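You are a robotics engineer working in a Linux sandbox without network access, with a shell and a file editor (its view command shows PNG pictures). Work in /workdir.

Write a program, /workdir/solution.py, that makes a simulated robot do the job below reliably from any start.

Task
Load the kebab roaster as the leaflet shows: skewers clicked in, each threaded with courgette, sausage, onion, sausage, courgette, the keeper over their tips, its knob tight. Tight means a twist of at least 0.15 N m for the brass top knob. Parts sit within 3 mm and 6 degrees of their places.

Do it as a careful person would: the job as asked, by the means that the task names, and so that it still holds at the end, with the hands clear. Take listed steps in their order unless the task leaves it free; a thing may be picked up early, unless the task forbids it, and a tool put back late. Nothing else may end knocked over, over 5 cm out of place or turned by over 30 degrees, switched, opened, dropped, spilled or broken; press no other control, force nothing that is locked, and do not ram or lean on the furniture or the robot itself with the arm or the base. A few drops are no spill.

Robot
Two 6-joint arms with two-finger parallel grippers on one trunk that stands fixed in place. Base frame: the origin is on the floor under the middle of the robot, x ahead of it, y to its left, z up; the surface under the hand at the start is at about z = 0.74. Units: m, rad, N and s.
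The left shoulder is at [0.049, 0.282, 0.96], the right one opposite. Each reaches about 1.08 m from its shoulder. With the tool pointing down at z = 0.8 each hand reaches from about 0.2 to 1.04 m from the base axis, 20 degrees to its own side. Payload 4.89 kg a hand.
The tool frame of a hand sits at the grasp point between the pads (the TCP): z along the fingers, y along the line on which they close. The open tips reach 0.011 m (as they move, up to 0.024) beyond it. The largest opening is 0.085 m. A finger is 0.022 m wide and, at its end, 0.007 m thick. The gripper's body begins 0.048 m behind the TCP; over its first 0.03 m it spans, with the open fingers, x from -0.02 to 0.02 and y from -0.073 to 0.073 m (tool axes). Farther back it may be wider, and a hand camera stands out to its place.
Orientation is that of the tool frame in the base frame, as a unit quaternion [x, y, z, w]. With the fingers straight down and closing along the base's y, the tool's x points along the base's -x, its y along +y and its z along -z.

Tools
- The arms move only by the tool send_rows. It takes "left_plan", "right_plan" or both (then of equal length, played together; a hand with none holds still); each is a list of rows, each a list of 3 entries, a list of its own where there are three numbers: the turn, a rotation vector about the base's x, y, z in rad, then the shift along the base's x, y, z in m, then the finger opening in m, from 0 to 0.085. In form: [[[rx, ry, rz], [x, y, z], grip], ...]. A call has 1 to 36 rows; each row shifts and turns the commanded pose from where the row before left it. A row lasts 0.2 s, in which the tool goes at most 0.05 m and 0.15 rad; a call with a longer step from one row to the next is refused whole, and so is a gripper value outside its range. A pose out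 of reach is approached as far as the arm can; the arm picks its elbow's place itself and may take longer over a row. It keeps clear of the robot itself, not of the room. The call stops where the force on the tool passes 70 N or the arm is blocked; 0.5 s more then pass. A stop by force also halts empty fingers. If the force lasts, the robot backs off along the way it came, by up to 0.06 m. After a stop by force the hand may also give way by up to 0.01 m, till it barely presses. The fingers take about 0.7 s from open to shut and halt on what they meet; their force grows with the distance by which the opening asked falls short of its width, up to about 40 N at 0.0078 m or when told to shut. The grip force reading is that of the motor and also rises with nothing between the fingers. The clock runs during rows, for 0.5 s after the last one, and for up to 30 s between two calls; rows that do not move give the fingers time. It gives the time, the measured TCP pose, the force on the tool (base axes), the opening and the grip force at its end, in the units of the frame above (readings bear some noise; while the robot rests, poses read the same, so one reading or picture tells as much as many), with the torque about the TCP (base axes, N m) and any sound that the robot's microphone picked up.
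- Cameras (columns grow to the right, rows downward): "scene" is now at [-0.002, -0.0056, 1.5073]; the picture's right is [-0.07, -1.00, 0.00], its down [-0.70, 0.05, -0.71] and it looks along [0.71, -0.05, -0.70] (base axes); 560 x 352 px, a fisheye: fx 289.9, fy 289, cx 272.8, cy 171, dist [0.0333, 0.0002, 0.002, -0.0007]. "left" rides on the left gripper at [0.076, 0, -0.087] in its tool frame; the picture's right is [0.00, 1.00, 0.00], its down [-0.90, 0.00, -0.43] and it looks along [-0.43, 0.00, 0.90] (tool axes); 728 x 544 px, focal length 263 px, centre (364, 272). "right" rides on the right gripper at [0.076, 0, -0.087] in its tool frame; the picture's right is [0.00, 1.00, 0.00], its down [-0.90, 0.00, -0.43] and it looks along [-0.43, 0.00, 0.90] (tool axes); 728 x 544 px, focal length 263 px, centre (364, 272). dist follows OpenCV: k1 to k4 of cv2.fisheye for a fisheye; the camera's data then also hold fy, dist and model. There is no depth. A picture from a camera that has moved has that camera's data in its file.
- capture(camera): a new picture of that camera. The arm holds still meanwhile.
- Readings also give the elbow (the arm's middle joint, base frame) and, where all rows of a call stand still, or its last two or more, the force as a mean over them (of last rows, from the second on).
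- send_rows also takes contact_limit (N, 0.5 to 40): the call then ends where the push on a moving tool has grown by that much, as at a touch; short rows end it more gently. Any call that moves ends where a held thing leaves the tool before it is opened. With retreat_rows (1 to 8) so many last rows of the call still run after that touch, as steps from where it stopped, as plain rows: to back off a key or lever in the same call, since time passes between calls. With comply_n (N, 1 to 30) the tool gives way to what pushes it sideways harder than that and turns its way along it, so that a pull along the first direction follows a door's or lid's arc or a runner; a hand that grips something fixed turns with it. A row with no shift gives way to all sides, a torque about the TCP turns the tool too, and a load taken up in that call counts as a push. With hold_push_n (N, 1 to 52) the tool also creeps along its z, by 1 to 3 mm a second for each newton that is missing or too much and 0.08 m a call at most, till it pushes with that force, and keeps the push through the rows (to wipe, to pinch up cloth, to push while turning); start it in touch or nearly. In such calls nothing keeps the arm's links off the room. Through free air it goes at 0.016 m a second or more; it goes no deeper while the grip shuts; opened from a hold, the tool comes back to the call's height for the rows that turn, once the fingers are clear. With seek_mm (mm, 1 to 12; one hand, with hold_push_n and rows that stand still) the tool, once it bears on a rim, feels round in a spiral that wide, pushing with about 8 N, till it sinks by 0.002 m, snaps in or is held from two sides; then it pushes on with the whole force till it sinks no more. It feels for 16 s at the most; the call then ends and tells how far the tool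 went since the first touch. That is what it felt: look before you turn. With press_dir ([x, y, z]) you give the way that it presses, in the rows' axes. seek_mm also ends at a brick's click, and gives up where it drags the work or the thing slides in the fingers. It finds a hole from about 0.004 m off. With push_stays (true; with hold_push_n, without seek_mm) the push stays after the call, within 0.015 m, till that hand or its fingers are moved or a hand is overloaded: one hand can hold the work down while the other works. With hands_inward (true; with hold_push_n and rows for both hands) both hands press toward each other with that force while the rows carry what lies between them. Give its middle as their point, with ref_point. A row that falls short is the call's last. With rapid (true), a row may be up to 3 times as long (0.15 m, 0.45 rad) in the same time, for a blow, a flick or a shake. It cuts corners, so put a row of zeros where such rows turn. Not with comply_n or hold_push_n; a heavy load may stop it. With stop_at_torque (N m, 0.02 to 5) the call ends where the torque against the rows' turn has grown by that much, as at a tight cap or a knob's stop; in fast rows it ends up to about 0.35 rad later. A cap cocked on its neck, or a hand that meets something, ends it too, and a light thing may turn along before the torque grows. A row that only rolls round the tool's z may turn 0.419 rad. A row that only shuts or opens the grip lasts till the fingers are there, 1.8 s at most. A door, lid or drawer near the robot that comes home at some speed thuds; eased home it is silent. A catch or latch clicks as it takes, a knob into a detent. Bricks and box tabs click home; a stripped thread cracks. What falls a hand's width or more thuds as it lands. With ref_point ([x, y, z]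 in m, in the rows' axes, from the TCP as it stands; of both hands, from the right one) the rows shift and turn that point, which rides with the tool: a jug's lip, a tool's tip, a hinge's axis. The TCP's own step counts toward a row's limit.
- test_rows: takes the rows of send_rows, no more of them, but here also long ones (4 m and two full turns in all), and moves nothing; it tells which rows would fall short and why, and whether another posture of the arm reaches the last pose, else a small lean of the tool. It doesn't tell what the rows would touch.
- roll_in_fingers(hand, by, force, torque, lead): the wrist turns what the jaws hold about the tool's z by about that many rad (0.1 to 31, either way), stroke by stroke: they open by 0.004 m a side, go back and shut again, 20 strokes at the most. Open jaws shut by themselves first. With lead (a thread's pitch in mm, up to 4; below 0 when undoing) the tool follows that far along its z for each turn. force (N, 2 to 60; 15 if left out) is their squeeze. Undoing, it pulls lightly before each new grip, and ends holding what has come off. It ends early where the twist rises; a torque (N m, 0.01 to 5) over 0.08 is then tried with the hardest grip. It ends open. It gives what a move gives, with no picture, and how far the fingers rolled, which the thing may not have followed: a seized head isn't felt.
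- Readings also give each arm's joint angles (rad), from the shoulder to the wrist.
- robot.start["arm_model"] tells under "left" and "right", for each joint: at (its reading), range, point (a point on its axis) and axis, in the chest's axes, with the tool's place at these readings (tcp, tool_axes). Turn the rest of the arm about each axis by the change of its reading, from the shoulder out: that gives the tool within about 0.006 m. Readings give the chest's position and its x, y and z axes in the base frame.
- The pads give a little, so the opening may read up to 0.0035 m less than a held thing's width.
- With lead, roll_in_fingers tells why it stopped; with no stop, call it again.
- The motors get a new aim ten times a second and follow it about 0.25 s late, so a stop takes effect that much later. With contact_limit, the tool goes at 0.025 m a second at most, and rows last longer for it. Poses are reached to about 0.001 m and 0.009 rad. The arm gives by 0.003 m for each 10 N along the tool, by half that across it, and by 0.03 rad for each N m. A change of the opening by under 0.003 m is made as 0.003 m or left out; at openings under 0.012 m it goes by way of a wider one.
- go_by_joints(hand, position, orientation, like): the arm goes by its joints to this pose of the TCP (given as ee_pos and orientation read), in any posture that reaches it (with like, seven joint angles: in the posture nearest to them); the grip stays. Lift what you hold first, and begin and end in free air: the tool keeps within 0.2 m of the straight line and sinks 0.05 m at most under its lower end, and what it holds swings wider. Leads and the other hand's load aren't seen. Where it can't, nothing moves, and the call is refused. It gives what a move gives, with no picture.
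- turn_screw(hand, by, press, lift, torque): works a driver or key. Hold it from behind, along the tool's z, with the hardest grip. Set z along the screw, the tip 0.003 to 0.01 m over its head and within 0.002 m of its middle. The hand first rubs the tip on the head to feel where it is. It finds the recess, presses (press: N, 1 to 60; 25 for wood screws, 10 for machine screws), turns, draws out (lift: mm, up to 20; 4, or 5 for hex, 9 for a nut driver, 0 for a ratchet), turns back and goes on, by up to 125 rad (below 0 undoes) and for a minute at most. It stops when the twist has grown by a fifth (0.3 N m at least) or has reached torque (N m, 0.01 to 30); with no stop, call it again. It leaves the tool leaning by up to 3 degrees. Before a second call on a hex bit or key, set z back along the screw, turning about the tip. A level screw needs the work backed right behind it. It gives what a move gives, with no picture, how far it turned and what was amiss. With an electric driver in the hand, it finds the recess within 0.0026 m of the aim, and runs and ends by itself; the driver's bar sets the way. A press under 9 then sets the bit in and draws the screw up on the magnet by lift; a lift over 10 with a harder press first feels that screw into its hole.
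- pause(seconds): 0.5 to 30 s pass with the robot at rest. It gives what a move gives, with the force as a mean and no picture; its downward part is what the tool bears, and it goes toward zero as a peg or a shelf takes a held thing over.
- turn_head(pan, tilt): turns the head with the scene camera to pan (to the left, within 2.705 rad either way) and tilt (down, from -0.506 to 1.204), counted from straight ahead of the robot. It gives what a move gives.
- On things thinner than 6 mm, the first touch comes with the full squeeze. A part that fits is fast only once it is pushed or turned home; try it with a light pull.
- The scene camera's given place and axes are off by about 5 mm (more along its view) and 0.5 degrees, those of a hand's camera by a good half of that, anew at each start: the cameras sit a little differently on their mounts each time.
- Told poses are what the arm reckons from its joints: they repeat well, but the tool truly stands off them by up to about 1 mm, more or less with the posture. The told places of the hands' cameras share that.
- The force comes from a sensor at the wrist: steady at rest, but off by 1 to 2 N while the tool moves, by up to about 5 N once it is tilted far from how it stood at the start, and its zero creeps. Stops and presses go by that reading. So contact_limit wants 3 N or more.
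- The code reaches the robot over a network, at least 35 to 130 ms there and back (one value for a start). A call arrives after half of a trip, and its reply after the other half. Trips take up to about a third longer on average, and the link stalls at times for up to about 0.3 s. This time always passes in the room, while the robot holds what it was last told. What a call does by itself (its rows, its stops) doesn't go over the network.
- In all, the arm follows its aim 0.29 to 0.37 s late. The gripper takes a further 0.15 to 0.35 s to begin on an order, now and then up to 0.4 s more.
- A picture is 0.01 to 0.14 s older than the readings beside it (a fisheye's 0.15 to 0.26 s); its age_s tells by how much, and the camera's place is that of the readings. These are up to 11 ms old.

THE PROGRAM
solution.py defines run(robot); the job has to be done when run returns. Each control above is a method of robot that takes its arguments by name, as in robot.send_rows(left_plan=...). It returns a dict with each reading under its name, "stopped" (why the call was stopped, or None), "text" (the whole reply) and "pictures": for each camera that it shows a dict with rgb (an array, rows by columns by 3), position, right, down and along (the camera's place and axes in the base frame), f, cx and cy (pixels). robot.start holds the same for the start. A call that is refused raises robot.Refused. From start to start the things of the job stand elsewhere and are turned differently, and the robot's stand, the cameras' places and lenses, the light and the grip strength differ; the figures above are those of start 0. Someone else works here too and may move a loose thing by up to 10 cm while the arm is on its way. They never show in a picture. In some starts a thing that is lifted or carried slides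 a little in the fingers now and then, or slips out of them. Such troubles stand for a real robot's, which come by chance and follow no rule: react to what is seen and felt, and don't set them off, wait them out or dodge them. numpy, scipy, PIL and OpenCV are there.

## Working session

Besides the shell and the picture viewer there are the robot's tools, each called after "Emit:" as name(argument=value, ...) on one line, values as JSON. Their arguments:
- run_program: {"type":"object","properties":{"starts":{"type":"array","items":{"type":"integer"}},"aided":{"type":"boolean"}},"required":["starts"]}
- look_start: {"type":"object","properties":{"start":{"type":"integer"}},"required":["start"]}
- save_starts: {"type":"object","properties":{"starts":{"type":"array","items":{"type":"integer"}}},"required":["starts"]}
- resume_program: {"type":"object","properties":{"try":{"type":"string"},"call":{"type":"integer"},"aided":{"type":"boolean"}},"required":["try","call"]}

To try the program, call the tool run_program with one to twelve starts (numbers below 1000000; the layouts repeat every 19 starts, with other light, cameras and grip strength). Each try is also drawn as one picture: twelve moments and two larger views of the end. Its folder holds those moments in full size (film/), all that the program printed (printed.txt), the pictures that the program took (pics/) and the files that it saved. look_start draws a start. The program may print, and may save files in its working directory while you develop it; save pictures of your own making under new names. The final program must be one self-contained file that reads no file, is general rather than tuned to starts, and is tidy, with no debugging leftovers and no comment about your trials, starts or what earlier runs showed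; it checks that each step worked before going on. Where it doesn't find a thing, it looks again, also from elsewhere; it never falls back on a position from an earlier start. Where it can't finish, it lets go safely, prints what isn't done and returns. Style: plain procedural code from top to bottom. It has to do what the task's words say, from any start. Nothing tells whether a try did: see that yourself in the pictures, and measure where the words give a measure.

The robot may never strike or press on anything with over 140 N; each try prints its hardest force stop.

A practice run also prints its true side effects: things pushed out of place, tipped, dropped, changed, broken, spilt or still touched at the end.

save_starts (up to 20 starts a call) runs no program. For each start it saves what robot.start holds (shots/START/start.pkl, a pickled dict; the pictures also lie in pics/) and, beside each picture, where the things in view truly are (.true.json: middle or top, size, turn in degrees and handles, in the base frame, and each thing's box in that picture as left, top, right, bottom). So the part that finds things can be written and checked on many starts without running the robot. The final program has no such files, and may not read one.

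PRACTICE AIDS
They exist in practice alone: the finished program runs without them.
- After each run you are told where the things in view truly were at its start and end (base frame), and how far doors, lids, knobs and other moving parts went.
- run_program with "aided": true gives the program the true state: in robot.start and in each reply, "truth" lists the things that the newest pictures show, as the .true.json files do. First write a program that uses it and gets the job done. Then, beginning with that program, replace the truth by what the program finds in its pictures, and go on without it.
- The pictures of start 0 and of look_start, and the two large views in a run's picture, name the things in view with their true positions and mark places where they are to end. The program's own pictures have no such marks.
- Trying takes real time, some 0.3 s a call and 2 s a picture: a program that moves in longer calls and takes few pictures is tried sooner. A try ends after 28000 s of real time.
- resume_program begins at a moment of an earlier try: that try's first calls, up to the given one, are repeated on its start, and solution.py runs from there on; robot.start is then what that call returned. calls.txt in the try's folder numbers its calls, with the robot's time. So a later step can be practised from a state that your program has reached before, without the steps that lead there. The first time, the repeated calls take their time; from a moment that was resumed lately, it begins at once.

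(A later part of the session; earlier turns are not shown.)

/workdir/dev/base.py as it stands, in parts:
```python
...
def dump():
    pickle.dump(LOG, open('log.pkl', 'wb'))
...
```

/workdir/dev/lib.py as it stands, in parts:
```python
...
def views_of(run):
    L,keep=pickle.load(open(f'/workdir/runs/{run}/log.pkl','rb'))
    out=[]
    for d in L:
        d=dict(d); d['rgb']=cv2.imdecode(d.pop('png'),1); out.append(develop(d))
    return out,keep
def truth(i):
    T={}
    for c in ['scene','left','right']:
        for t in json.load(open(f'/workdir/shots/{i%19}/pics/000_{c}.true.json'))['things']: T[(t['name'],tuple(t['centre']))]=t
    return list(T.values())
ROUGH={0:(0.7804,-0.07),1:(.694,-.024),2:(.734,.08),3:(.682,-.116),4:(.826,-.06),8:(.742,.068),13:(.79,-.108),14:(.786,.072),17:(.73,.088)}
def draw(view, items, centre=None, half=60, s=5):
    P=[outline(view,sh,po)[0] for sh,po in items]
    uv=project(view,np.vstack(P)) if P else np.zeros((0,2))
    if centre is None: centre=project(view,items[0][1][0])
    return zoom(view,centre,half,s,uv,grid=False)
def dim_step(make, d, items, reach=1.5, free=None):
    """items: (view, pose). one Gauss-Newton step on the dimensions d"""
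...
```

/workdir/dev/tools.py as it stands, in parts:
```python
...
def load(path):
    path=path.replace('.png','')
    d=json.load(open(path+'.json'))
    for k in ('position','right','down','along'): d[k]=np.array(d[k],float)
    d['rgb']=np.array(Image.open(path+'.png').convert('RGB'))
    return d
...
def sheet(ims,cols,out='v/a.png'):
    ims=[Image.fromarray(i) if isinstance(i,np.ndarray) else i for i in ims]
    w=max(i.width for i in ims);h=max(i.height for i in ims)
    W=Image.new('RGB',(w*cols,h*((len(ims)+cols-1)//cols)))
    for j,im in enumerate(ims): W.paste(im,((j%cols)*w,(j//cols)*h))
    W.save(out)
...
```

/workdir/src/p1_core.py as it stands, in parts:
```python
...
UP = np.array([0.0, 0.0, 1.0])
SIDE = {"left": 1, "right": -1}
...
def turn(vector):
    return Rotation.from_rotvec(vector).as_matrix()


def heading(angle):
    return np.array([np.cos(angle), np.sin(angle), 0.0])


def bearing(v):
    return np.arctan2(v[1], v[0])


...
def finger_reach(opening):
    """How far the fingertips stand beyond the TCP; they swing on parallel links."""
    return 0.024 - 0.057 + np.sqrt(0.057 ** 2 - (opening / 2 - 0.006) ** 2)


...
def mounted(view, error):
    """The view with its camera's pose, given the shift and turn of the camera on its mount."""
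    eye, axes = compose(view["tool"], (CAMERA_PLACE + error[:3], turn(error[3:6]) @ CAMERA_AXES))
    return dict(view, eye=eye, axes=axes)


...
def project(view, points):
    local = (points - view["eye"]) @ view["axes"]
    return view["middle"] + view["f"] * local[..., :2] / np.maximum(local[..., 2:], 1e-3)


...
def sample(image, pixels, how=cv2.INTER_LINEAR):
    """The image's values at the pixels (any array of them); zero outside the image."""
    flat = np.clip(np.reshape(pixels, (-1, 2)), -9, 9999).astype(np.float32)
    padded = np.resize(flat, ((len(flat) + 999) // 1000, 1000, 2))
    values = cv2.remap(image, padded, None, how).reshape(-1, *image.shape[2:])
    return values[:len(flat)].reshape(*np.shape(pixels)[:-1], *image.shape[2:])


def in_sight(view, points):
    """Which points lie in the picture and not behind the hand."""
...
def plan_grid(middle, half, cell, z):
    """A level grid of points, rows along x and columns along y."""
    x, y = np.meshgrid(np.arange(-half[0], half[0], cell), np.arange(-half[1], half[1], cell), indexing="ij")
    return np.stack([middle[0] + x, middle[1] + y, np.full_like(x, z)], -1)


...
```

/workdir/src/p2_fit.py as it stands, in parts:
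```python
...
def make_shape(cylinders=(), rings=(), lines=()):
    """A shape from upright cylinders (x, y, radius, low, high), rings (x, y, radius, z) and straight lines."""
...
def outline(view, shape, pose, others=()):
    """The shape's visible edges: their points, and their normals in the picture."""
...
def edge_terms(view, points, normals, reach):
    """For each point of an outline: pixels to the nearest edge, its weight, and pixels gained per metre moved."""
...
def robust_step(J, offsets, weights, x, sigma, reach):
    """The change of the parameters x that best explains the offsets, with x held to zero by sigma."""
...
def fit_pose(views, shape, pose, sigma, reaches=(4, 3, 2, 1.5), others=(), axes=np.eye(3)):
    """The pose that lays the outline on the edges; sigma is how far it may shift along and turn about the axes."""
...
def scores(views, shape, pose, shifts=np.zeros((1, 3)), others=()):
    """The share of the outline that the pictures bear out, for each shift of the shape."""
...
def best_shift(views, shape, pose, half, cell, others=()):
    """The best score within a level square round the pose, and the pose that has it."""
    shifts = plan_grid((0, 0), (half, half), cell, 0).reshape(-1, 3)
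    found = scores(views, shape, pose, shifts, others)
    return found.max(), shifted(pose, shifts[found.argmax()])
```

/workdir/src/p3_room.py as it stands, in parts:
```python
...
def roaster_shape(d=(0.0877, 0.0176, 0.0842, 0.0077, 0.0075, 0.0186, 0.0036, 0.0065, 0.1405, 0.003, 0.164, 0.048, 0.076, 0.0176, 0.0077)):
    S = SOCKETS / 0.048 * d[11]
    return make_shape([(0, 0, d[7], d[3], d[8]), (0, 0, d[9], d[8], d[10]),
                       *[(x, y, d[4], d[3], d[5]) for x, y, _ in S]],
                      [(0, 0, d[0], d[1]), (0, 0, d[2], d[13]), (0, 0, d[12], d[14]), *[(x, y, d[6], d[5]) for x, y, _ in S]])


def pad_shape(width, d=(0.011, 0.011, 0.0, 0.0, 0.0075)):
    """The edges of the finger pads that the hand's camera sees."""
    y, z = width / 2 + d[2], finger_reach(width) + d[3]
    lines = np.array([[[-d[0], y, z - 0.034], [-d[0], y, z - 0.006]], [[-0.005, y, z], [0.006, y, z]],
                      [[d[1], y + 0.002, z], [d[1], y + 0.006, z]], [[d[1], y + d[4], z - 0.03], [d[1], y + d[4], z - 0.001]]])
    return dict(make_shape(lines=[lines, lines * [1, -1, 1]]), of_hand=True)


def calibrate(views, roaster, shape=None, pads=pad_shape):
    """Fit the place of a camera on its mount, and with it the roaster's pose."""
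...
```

```bash
cd /workdir; cat > dev/t4.py <<'EOF'
exec(open('/workdir/dev/lib.py').read())
cal=pickle.load(open('dev/cal.pkl','rb'))
D={i:views_of(f'008_start{i}')[0] for i in (1,2,3,4,8,13,14,17)}
d=np.array([87.94,18,83.77,9.3,7.95,23.7,2.86,6.36,141.9,2.8,167,48.0,77.84,18,9.7])/1000; e=np.array([10.5,10,0,0,8.3])/1000
for it in range(6):
    sh=roaster_shape(d); items=[]; pit=[]
    for (i,h),(m,r) in list(cal.items()):
        W=D[i][1:6] if h=='left' else D[i][7:]
        m,r,terms=calibrate(W,r,sh,lambda w:pad_shape(w,e)); cal[i,h]=m,r
        items+=[(mounted(v,m),r) for v in W]; pit+=[(mounted(v,m),v['tool']) for v in W[:2]]
    for reach in (2,1.5):
        d,rms=dim_step(roaster_shape,d,items,reach,[k for k in range(15) if k!=1])
        e,rms2=dim_step(lambda e:pad_shape(0.085,e),e,pit,reach,[0,1,4])
    print((d*1000).round(2),round(rms,3),(e*1000).round(2),round(rms2,3))
print(np.mean([m for m,r in cal.values()],0)*1000,np.std([m for m,r in cal.values()],0)*1000,np.mean([r[0][2] for m,r in cal.values()]),np.std([r[0][2] for m,r in cal.values()]))
pickle.dump(cal,open('dev/cal.pkl','wb'))
ims=[]
for i,k in ((8,2),(8,8),(3,2),(3,4),(13,8),(2,10)):
    m,r=cal[i,D[i][k]['hand']]; v=mounted(D[i][k],m)
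    ims.append(draw(v,[(sh,r)],project(v,r[0]+0.152*UP),half=28,s=8))
for i,k in ((8,2),(3,8),(13,9)):
    m,r=cal[i,D[i][k]['hand']]; v=mounted(D[i][k],m)
    ims.append(draw(v,[(pad_shape(0.085,e),v['tool'])],(255,355),half=56,s=4))
sheet(ims,3)
EOF
python3 dev/t4.py
```

```text
[ 87.89  18.    83.76   9.37   7.96  23.73   2.88   6.36 142.01   2.73 167.13  48.05  77.82  18.18   9.79] 0.425 [10.05  9.19  0.    0.    8.48] 0.509
[ 87.9   18.    83.75   9.43   7.95  23.78   2.88   6.36 142.01   2.7  167.19  48.04  77.81  18.25   9.86] 0.428 [9.96 9.09 0.   0.   8.59] 0.312
[ 87.9   18.    83.74   9.46   7.95  23.82   2.88   6.36 142.01   2.69 167.21  48.04  77.8   18.29   9.9 ] 0.428 [9.92 9.09 0.   0.   8.62] 0.317
[ 87.91  18.    83.74   9.49   7.95  23.84   2.88   6.36 142.02   2.69 167.22  48.04  77.81  18.31   9.94] 0.428 [9.89 9.11 0.   0.   8.63] 0.318
[ 87.91  18.    83.75   9.51   7.96  23.86   2.89   6.36 142.03   2.7  167.24  48.04  77.81  18.33   9.96] 0.429 [9.87 9.14 0.   0.   8.63] 0.317
[ 87.92  18.    83.75   9.53   7.96  23.88   2.89   6.36 142.04   2.7  167.25  48.05  77.81  18.35   9.98] 0.429 [9.84 9.16 0.   0.   8.63] 0.32
[ 1.2062  0.7111  1.1599  0.09   -3.5851  0.9815] [2.1096 1.4445 4.112  2.9961 2.6223 3.8289] 0.751922463521416 0.0007876827148130272
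```

View /workdir/v/a.png

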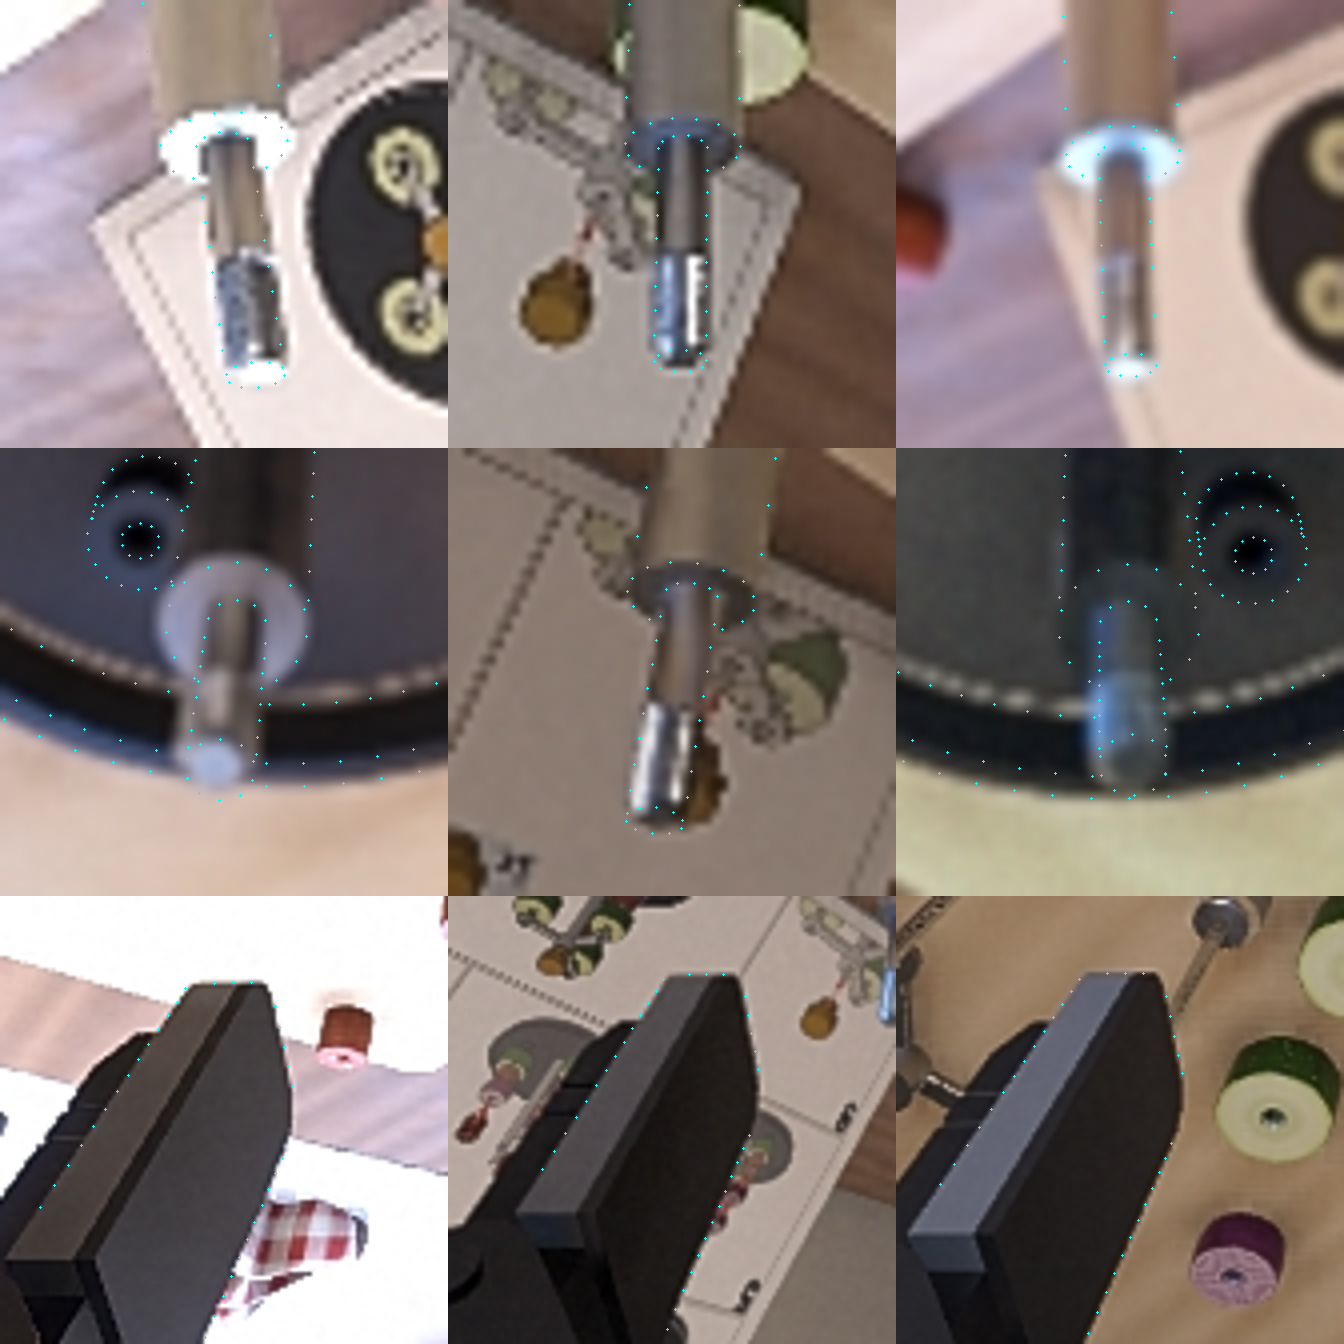

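```bash
cd /workdir; cat > src/p3_room.py <<'EOF'


# ---------------------------------------------------------------- the roaster, the board and the leaflet

# Heights on the roaster count from its foot.
TRAY_FLOOR, TRAY_RIM, SOCKET_TOP, POST_SHOULDER, STUD_TOP = 0.0098, 0.018, 0.024, 0.142, 0.167
SOCKETS = 0.048 * np.array([heading(angle) for angle in np.radians([180, 60, -60])])
ROASTER = make_shape([(0, 0, 0.0064, TRAY_FLOOR, POST_SHOULDER), (0, 0, 0.0028, POST_SHOULDER, STUD_TOP),
                      *[(x, y, 0.008, TRAY_FLOOR, SOCKET_TOP) for x, y, _ in SOCKETS]],
                     [(0, 0, 0.088, TRAY_RIM), (0, 0, 0.0838, TRAY_RIM + 0.0003), (0, 0, 0.0778, TRAY_FLOOR),
                      *[(x, y, 0.0029, SOCKET_TOP) for x, y, _ in SOCKETS]])


def pad_shape(width):
    """The edges of the finger pads that the hand's camera sees."""
    lines = np.array([[[-0.01, 0, -0.034], [-0.01, 0, -0.006]], [[-0.005, 0, 0], [0.006, 0, 0]],
                      [[0.0092, 0.002, 0], [0.0092, 0.006, 0]], [[0.0092, 0.0086, -0.03], [0.0092, 0.0086, -0.001]]])
    lines += [0, width / 2, finger_reach(width)]
    return dict(make_shape(lines=[lines, lines * [1, -1, 1]]), of_hand=True)


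def calibrate(views, roaster):
    """Fit the place of a camera on its mount, and with it the roaster's pose."""
    sigma = np.array([0.004] * 3 + [0.006] * 3 + [0.01, 0.01, 0.01, 1e-6, 1e-6, 0.1])
    x = np.zeros(12)
    for reach in (10, 8, 7, 5, 4, 3, 2, 2, 1.5, 1.5):
        now = roaster[0] + x[6:9], turn(x[9:]) @ roaster[1]
        terms = []
        for view in views:
            view = mounted(view, x[:6])
            R = view["tool"][1]
            for shape, pose, is_roaster in ((ROASTER, now, 1), (pad_shape(view["opening"]), view["tool"], 0)):
                points, normals = outline(view, shape, pose)
                offsets, weights, gains = edge_terms(view, points, normals, reach)
                J = np.hstack([-gains @ R, -np.cross(points - view["eye"], gains) @ R,
                               is_roaster * gains, is_roaster * np.cross(points - now[0], gains)])
                terms.append((J, offsets, weights * (1 if is_roaster else 0.3)))
        x += robust_step(*map(np.concatenate, zip(*terms)), x, sigma, reach)
    return x[:6], (roaster[0] + x[6:9], turn(x[9:]) @ roaster[1])
EOF
cat >> dev/lib.py <<'EOF'
def calibrated(i):
    cal=pickle.load(open('/workdir/dev/cal.pkl','rb'))
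    V=views_of(f'008_start{i}')[0]
    return [mounted(v,cal[i,v['hand']][0]) for v in V], cal[i,'left'][1]
SETS=(1,2,3,4,8,13,14,17)
def rect(v,C,z=0.752,half=(0.3,0.56),cell=0.0016):
    g=plan_grid(C,half,cell,z)[::-1,::-1]
    im=sample(v['rgb'],project(v,g)); im[~in_sight(v,g.reshape(-1,3)).reshape(g.shape[:2])]=0
    return im
EOF
cat > dev/t5.py <<'EOF'
exec(open('/workdir/dev/lib.py').read())
cal={}; ims=[]
for i in SETS:
    V,_=views_of(f'008_start{i}')
    for h,W in (('left',V[:6]),('right',V[6:])):
        r0=(np.r_[ROUGH[i],0.752],np.eye(3))
        s,r0=best_shift(W[2:],ROASTER,r0,0.02,0.002)
        cal[i,h]=m,r=calibrate(W[1:],r0)
        print(i,h,'%.2f'%s,(m*1000).round(1),r[0],'%.2f'%scores([mounted(v,m) for v in W[1:]],ROASTER,r)[0],'%.2f'%scores([mounted(v,m) for v in W[1:2]],pad_shape(W[1]['opening']),W[1]['tool'])[0])
pickle.dump(cal,open('dev/cal.pkl','wb'))
for i in SETS:
    V,r=calibrated(i); a=rect(V[0],r[0]); b=rect(V[6],r[0]); n=a.shape[1]//2
    a[:,n:]=b[:,n:]; ims.append(a)
sheet(ims,2)
EOF
python3 dev/t5.py
```

```text
1 left 0.53 [-0.3 -0.1  4.5  5.2 -3.9 -1.7] [ 0.6804 -0.0193  0.7532] 0.76 0.80
1 right 0.47 [ 3.1  0.6 -1.  -3.8 -1.2  1.2] [ 0.6808 -0.0199  0.7511] 0.68 0.78
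2 left 0.64 [ 1.1 -0.2  2.3 -2.5 -3.3  0.1] [0.7305 0.0809 0.7516] 0.73 0.76
2 right 0.53 [ 1.1 -0.6 -0.1  1.1 -6.9  1.9] [0.73   0.0792 0.7508] 0.68 0.76
3 left 0.60 [-1.7  2.   2.2  4.6 -0.1 -2.1] [ 0.6802 -0.12    0.7519] 0.74 0.74
3 right 0.40 [ 6.1  0.6 -3.6  0.7 -3.7  0.9] [ 0.6805 -0.1203  0.7519] 0.69 0.79
4 left 0.41 [-1.7  2.5  7.1 -3.5 -1.7 -4.9] [ 0.8305 -0.0695  0.7518] 0.75 0.80
4 right 0.40 [  2.8   0.2 -10.6  -1.2  -2.6   0.2] [ 0.8302 -0.0702  0.751 ] 0.70 0.58
8 left 0.51 [-0.  -0.7  6.  -1.6 -4.8  9.2] [0.7304 0.0779 0.7534] 0.77 0.80
8 right 0.39 [ 0.1 -2.6  3.5  1.5 -7.9  7.7] [0.7294 0.0804 0.7518] 0.71 0.80
13 left 0.50 [-0.9  3.4 -0.2 -2.3 -4.  -1.5] [ 0.7802 -0.1211  0.7523] 0.76 0.75
13 right 0.54 [ 1.9  0.6  2.2 -3.1 -5.8  1.1] [ 0.7803 -0.1208  0.7517] 0.72 0.79
14 left 0.55 [ 2.3  1.4  0.8  0.2 -1.5 -0.9] [0.7812 0.0804 0.7523] 0.77 0.79
14 right 0.40 [ 4.4  0.4 -0.8 -0.6  1.7 -2.5] [0.7806 0.0807 0.7518] 0.70 0.80
17 left 0.51 [-0.1  2.4  0.1  6.1 -7.2 -1.7] [0.7305 0.0806 0.7524] 0.76 0.79
17 right 0.56 [ 0.6  1.4  5.7  0.7 -0.8  8. ] [0.7309 0.0801 0.7502] 0.70 0.76
```

View /workdir/v/a.png

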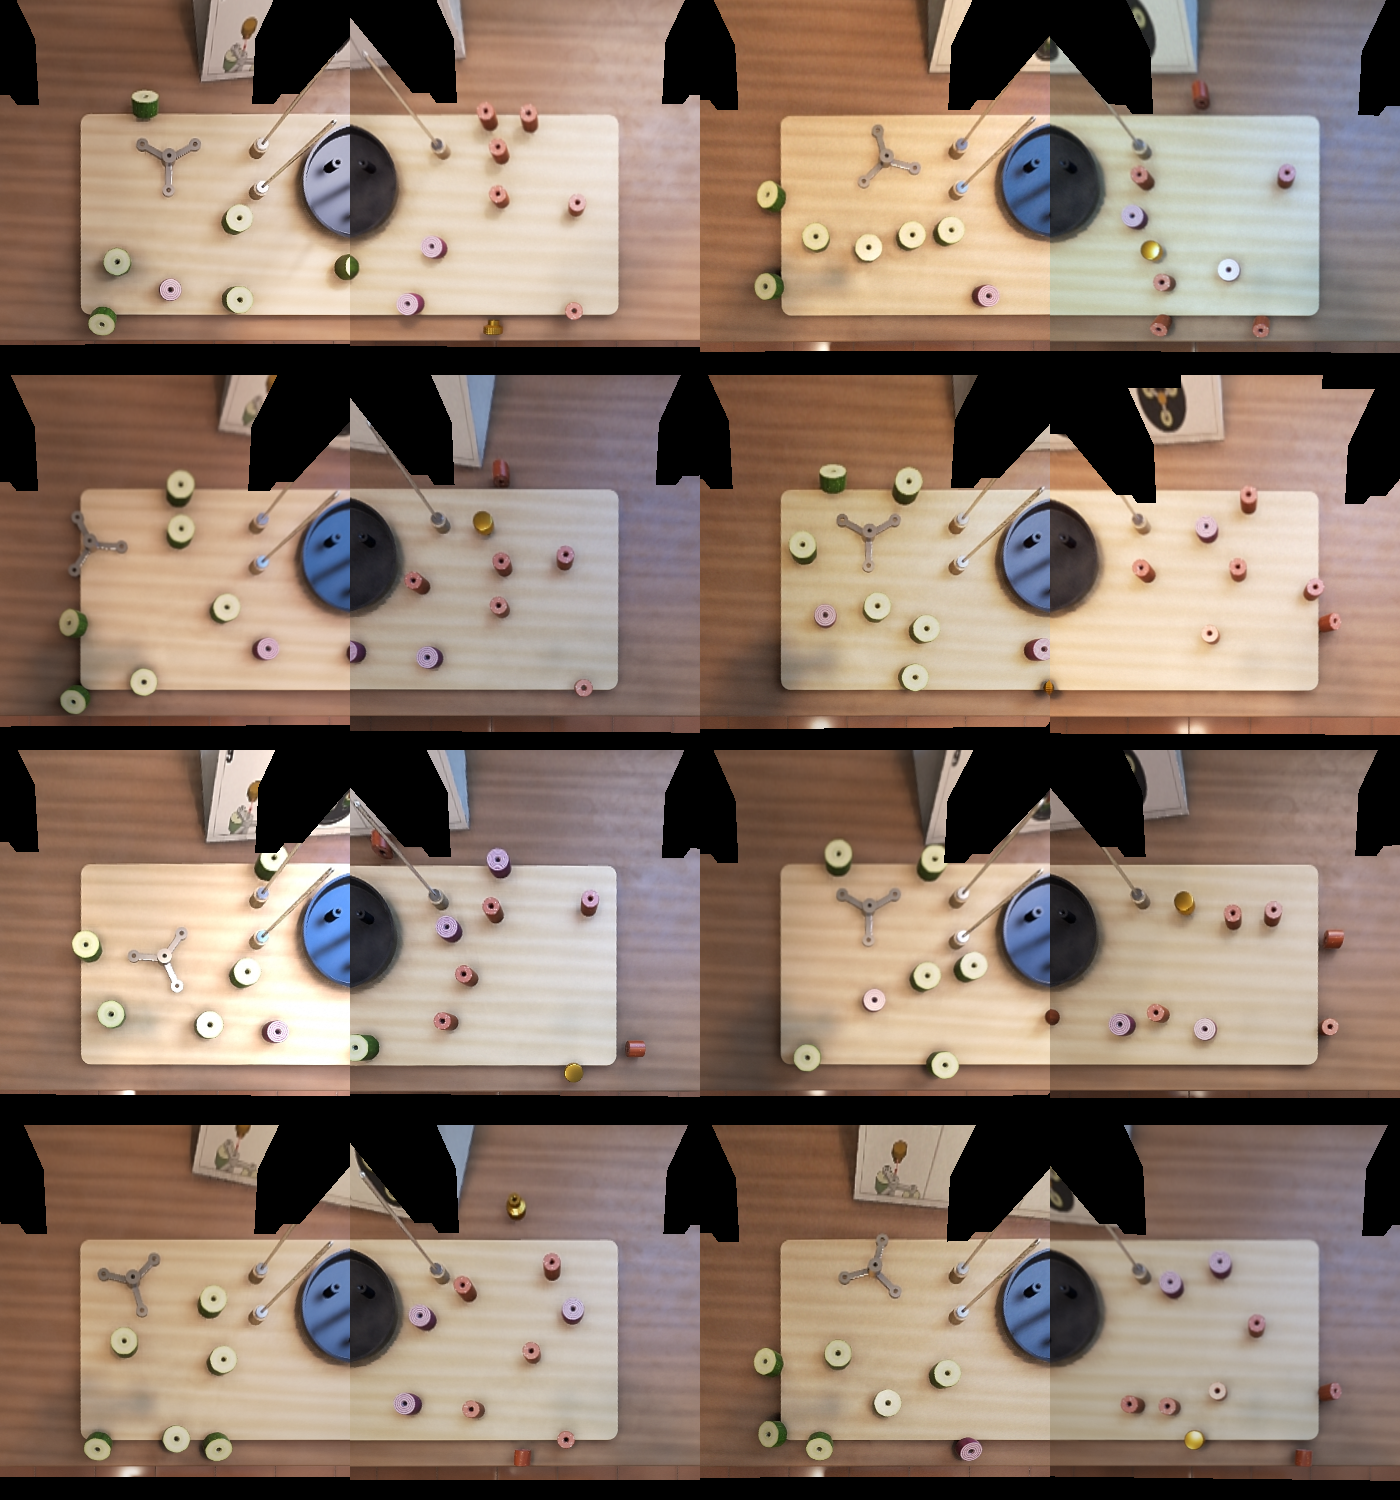

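```bash
cd /workdir; cat > dev/t6.py <<'EOF'
exec(open('/workdir/dev/lib.py').read())
V,r=calibrated(8)
a=Image.open('shots/8/pics/000_scene.png').convert('RGB').resize((1120,704),Image.BICUBIC)
S=Image.new('RGB',(1456,704+544)); S.paste(a,(0,0)); S.paste(Image.fromarray(V[8]['rgb']),(0,704)); S.paste(Image.fromarray(V[11]['rgb']),(728,704)); S.save('v/a.png')
print(open('shots/8/pics/000_scene.json').read())
EOF
python3 dev/t6.py
```

```text
{"position": [-0.013, 0.0, 1.4914], "right": [-0.0006, -1.0, 0.0], "down": [-0.8291, 0.0005, -0.559], "along": [0.559, -0.0004, -0.8291], "f": 289.9, "cx": 272.8, "cy": 171.0, "fy": 289.0, "dist": [0.0333, 0.0002, 0.002, -0.0007], "model": "fisheye", "age_s": 0.225}
```

View /workdir/v/a.png

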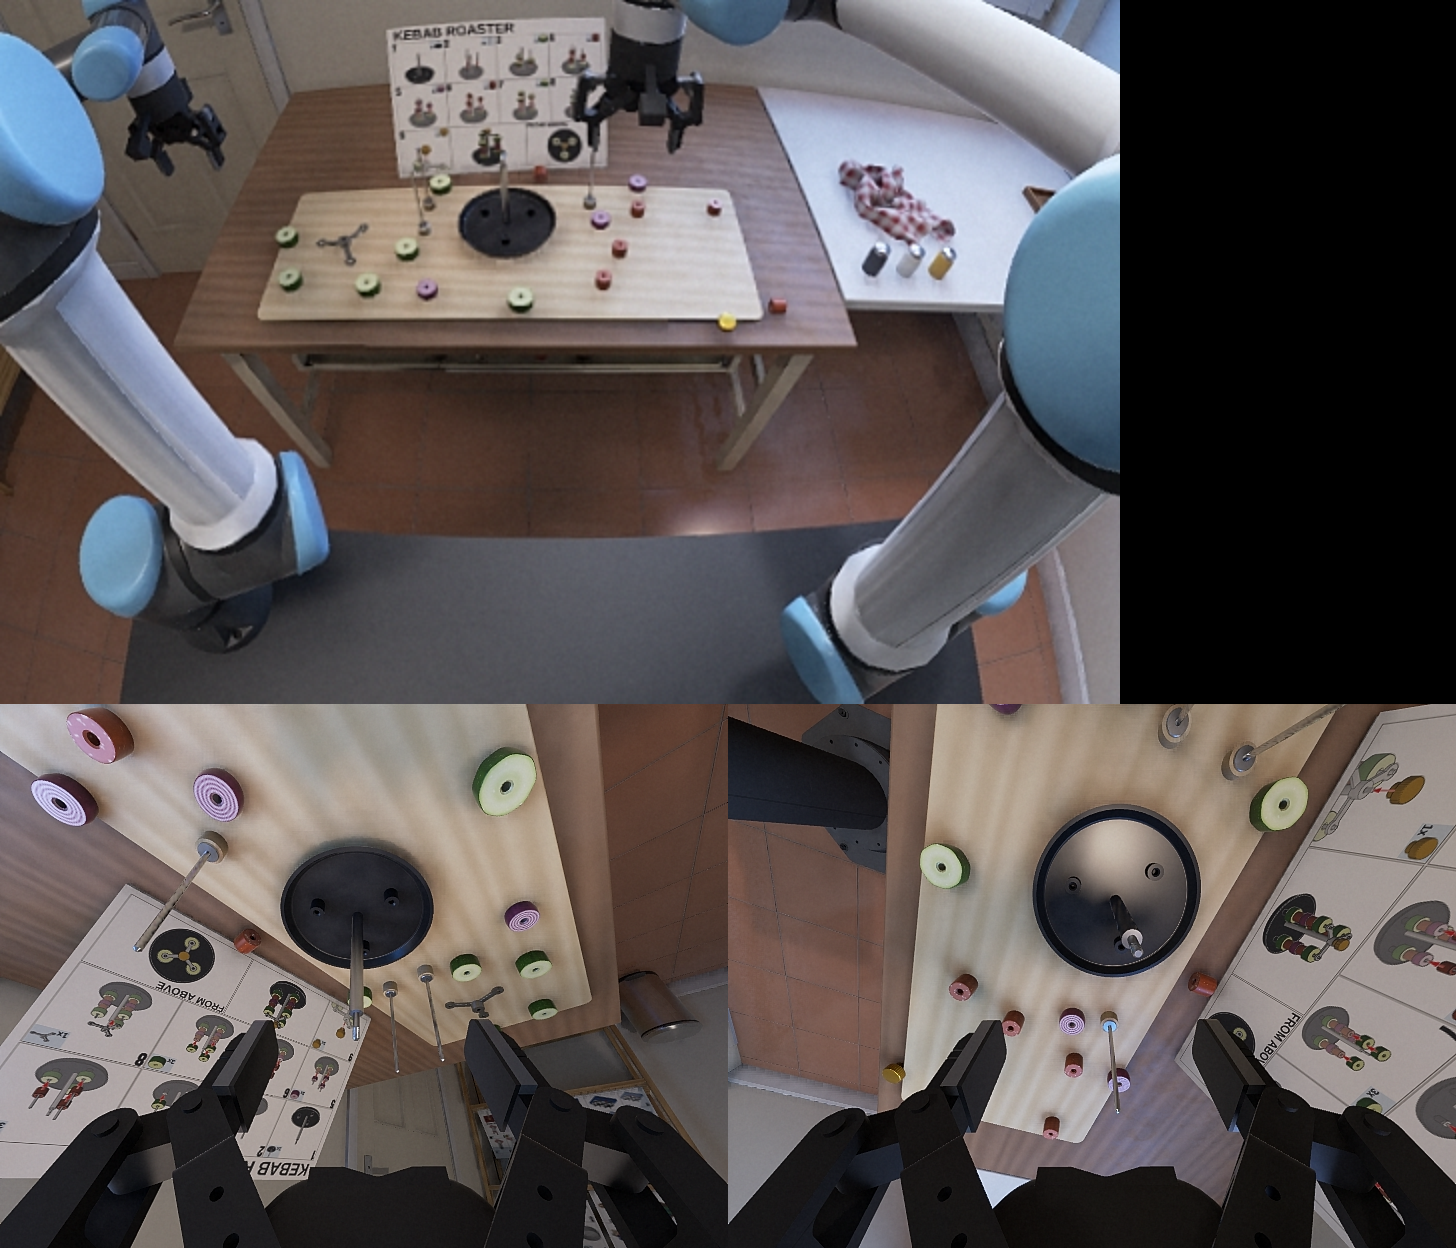

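```bash
cd /workdir; cat > dev/t7.py <<'EOF'
exec(open('/workdir/dev/lib.py').read())
def leaf(d):
    w,run,h,z0=d
    return make_shape(lines=[[[0,-w,z0],[0,w,z0]],[[0,-w,z0],[run,-w,h]],[[0,w,z0],[run,w,h]]])
def brd(d):
    a,b=d; c=np.array([[a,b,0],[a,-b,0],[-a,-b,0],[-a,b,0]])
    return make_shape(lines=[[c[k]*.95+c[k-1]*.05,c[k]*.05+c[k-1]*.95] for k in range(4)])
D={i:calibrated(i) for i in SETS}
d=np.array([0.21,0.07,0.2,0.001]); e=np.array([0.16,0.43])
P={};B={}
for i,(V,r) in D.items():
    t=time.time()
    foot=make_shape(lines=[[[0,-0.21,0.001],[0,0.21,0.001]]])
    c=[best_shift(V,leaf(d),(r[0]+[0.18,0,-0.012],turn(y*UP)),0.08,0.003) for y in np.arange(-0.3,0.3,0.015)]
    s,p=max(c,key=lambda a:a[0]); P[i]=p; B[i]=(r[0]+[-0.043,0,0],np.eye(3)); print(i,s,p[0]-r[0],bearing(p[1][:,0]),time.time()-t)
for it,reach in enumerate((12,8,6,4,3,2,2)):
    for i,(V,r) in D.items():
        P[i]=fit_pose(V,leaf(d),P[i],[.02,.02,0,0,0,.1],(reach,reach))
        B[i]=fit_pose(V,brd(e),B[i],[.02,.02,0,0,0,.1],(min(reach,4),)*2)
    d,rms=dim_step(leaf,d,[(v,P[i]) for i in D for v in D[i][0]],reach,[0,1,3])
    e,rms2=dim_step(brd,e,[(v,B[i]) for i in D for v in D[i][0]],min(reach,4))
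    print(d,rms,e,rms2)
for i,(V,r) in D.items(): print(i,P[i][0]-r[0],'%.3f'%bearing(P[i][1][:,0]),scores(V,leaf(d),P[i]),B[i][0]-r[0],'%.4f'%bearing(B[i][1][:,0]),scores(V,brd(e),B[i]))
V=D[8][0]
sheet([draw(V[k],[(leaf(d),P[8]),(brd(e),B[8])],(364,272),364,1) for k in (1,2,8,11)],2)
EOF
python3 dev/t7.py
```

```text
1 0.5029116254472419 [ 0.196  0.028 -0.012] 0.09000000000000037 8.367999076843262
2 0.5107005808755635 [ 0.193 -0.02  -0.012] 2.7755575615628914e-16 7.6962432861328125
3 0.5857433730334163 [ 0.19  -0.002 -0.012] -0.14999999999999983 7.667448282241821
4 0.4034408683501838 [ 0.193 -0.068 -0.012] 0.06000000000000033 6.756268262863159
8 0.48021511492185825 [ 0.169  0.022 -0.012] 0.06000000000000033 8.188420534133911
13 0.5530814624933713 [ 0.181 -0.011 -0.012] 0.12000000000000037 7.4555823802948
14 0.4537567661267204 [ 0.187  0.043 -0.012] -0.2099999999999999 7.7027647495269775
17 0.3622937659104064 [ 0.163  0.073 -0.012] -0.1049999999999998 7.649860620498657
[0.2102 0.0853 0.2    0.0008] 0.8120626490239191 [0.1598 0.4299] 0.5588396076779842
[0.2108 0.0967 0.2    0.0012] 0.7879400278611388 [0.1597 0.4299] 0.5459712528541866
[0.2111 0.1025 0.2    0.0018] 0.7519619909548172 [0.1597 0.4299] 0.5464383405843048
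[0.2112 0.1059 0.2    0.0025] 0.6940789740958893 [0.1597 0.4299] 0.5465703004845324
[0.2112 0.1076 0.2    0.0031] 0.6462166675130262 [0.1597 0.43  ] 0.5361662961986
[0.2112 0.1087 0.2    0.0035] 0.593666246618667 [0.1598 0.43  ] 0.5179541925876444
[0.2111 0.1094 0.2    0.0039] 0.5696306144131464 [0.1598 0.43  ] 0.5164358522591085
1 [ 0.1939  0.0272 -0.012 ] 0.098 [0.8125] [-0.0445 -0.0003 -0.    ] -0.0008 [0.8166]
2 [ 0.1921 -0.0202 -0.012 ] 0.006 [0.7729] [-0.0454 -0.0014  0.    ] 0.0001 [0.8623]
3 [ 0.1883 -0.     -0.012 ] -0.150 [0.8678] [-0.0448  0.0005  0.    ] -0.0013 [0.8326]
4 [ 0.1923 -0.0685 -0.012 ] 0.064 [0.7995] [-0.0451 -0.0002  0.    ] -0.0008 [0.8035]
8 [ 0.1681  0.0181 -0.012 ] 0.067 [0.6748] [-0.0451 -0.0012 -0.    ] -0.0006 [0.6782]
13 [ 0.1785 -0.0121 -0.012 ] 0.123 [0.832] [-0.0446 -0.0001 -0.    ] -0.0002 [0.8188]
14 [ 0.1865  0.045  -0.012 ] -0.212 [0.812] [-0.0449  0.0006 -0.    ] 0.0005 [0.8448]
17 [ 0.1651  0.1035 -0.012 ] -0.103 [0.8392] [-0.0447 -0.0006 -0.    ] 0.0004 [0.8386]
```

```bash
cd /workdir; python3 -c "import matplotlib" ; cat > dev/t8.py <<'EOF'
exec(open('/workdir/dev/lib.py').read())
print(truth(8)[0])
rows=[]
for i in SETS:
    V,r=calibrated(i); ims=[]
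    for k in (0,1,6,7):
        v=V[k]; g=plan_grid(r[0]+[-0.045,0,0],(0.15,0.42),0.01,0.752).reshape(-1,3)
        g=g[in_sight(v,g)&(np.hypot(*(g-r[0])[:,:2].T)>0.1)]
        c=sample(v['rgb'],project(v,g)).astype(float); c=c[c.max(1)<250]
        w=np.median(c,0)
        im=rect(v,r[0]+[-0.045,0.25*SIDE[v['hand']],0],0.765,(0.23,0.28),0.0016)
        L=np.log((im+12.)/(w+12)); a=L[...,0]-L[...,1]; b=L[...,2]-L[...,1]
        ims.append(np.clip(np.dstack([128+200*a,128+0*a,128+200*b]),0,255).astype(np.uint8)*(im.max(2,keepdims=True)>0))
    rows+=ims
sheet([x.astype(np.uint8) for x in rows[:20]],4)
EOF
python3 dev/t8.py
```

```text
{'name': 'courgette round', 'centre': [0.603, 0.458, 0.762], 'size': [0.042, 0.042, 0.02], 'yaw': -8.0, 'tilt': 0, 'foot_top_z': [0.752, 0.772], 'box': [700, 218, 728, 247]}Traceback (most recent call last):
  File "<string>", line 1, in <module>
    import matplotlib
ModuleNotFoundError: No module named 'matplotlib'
```

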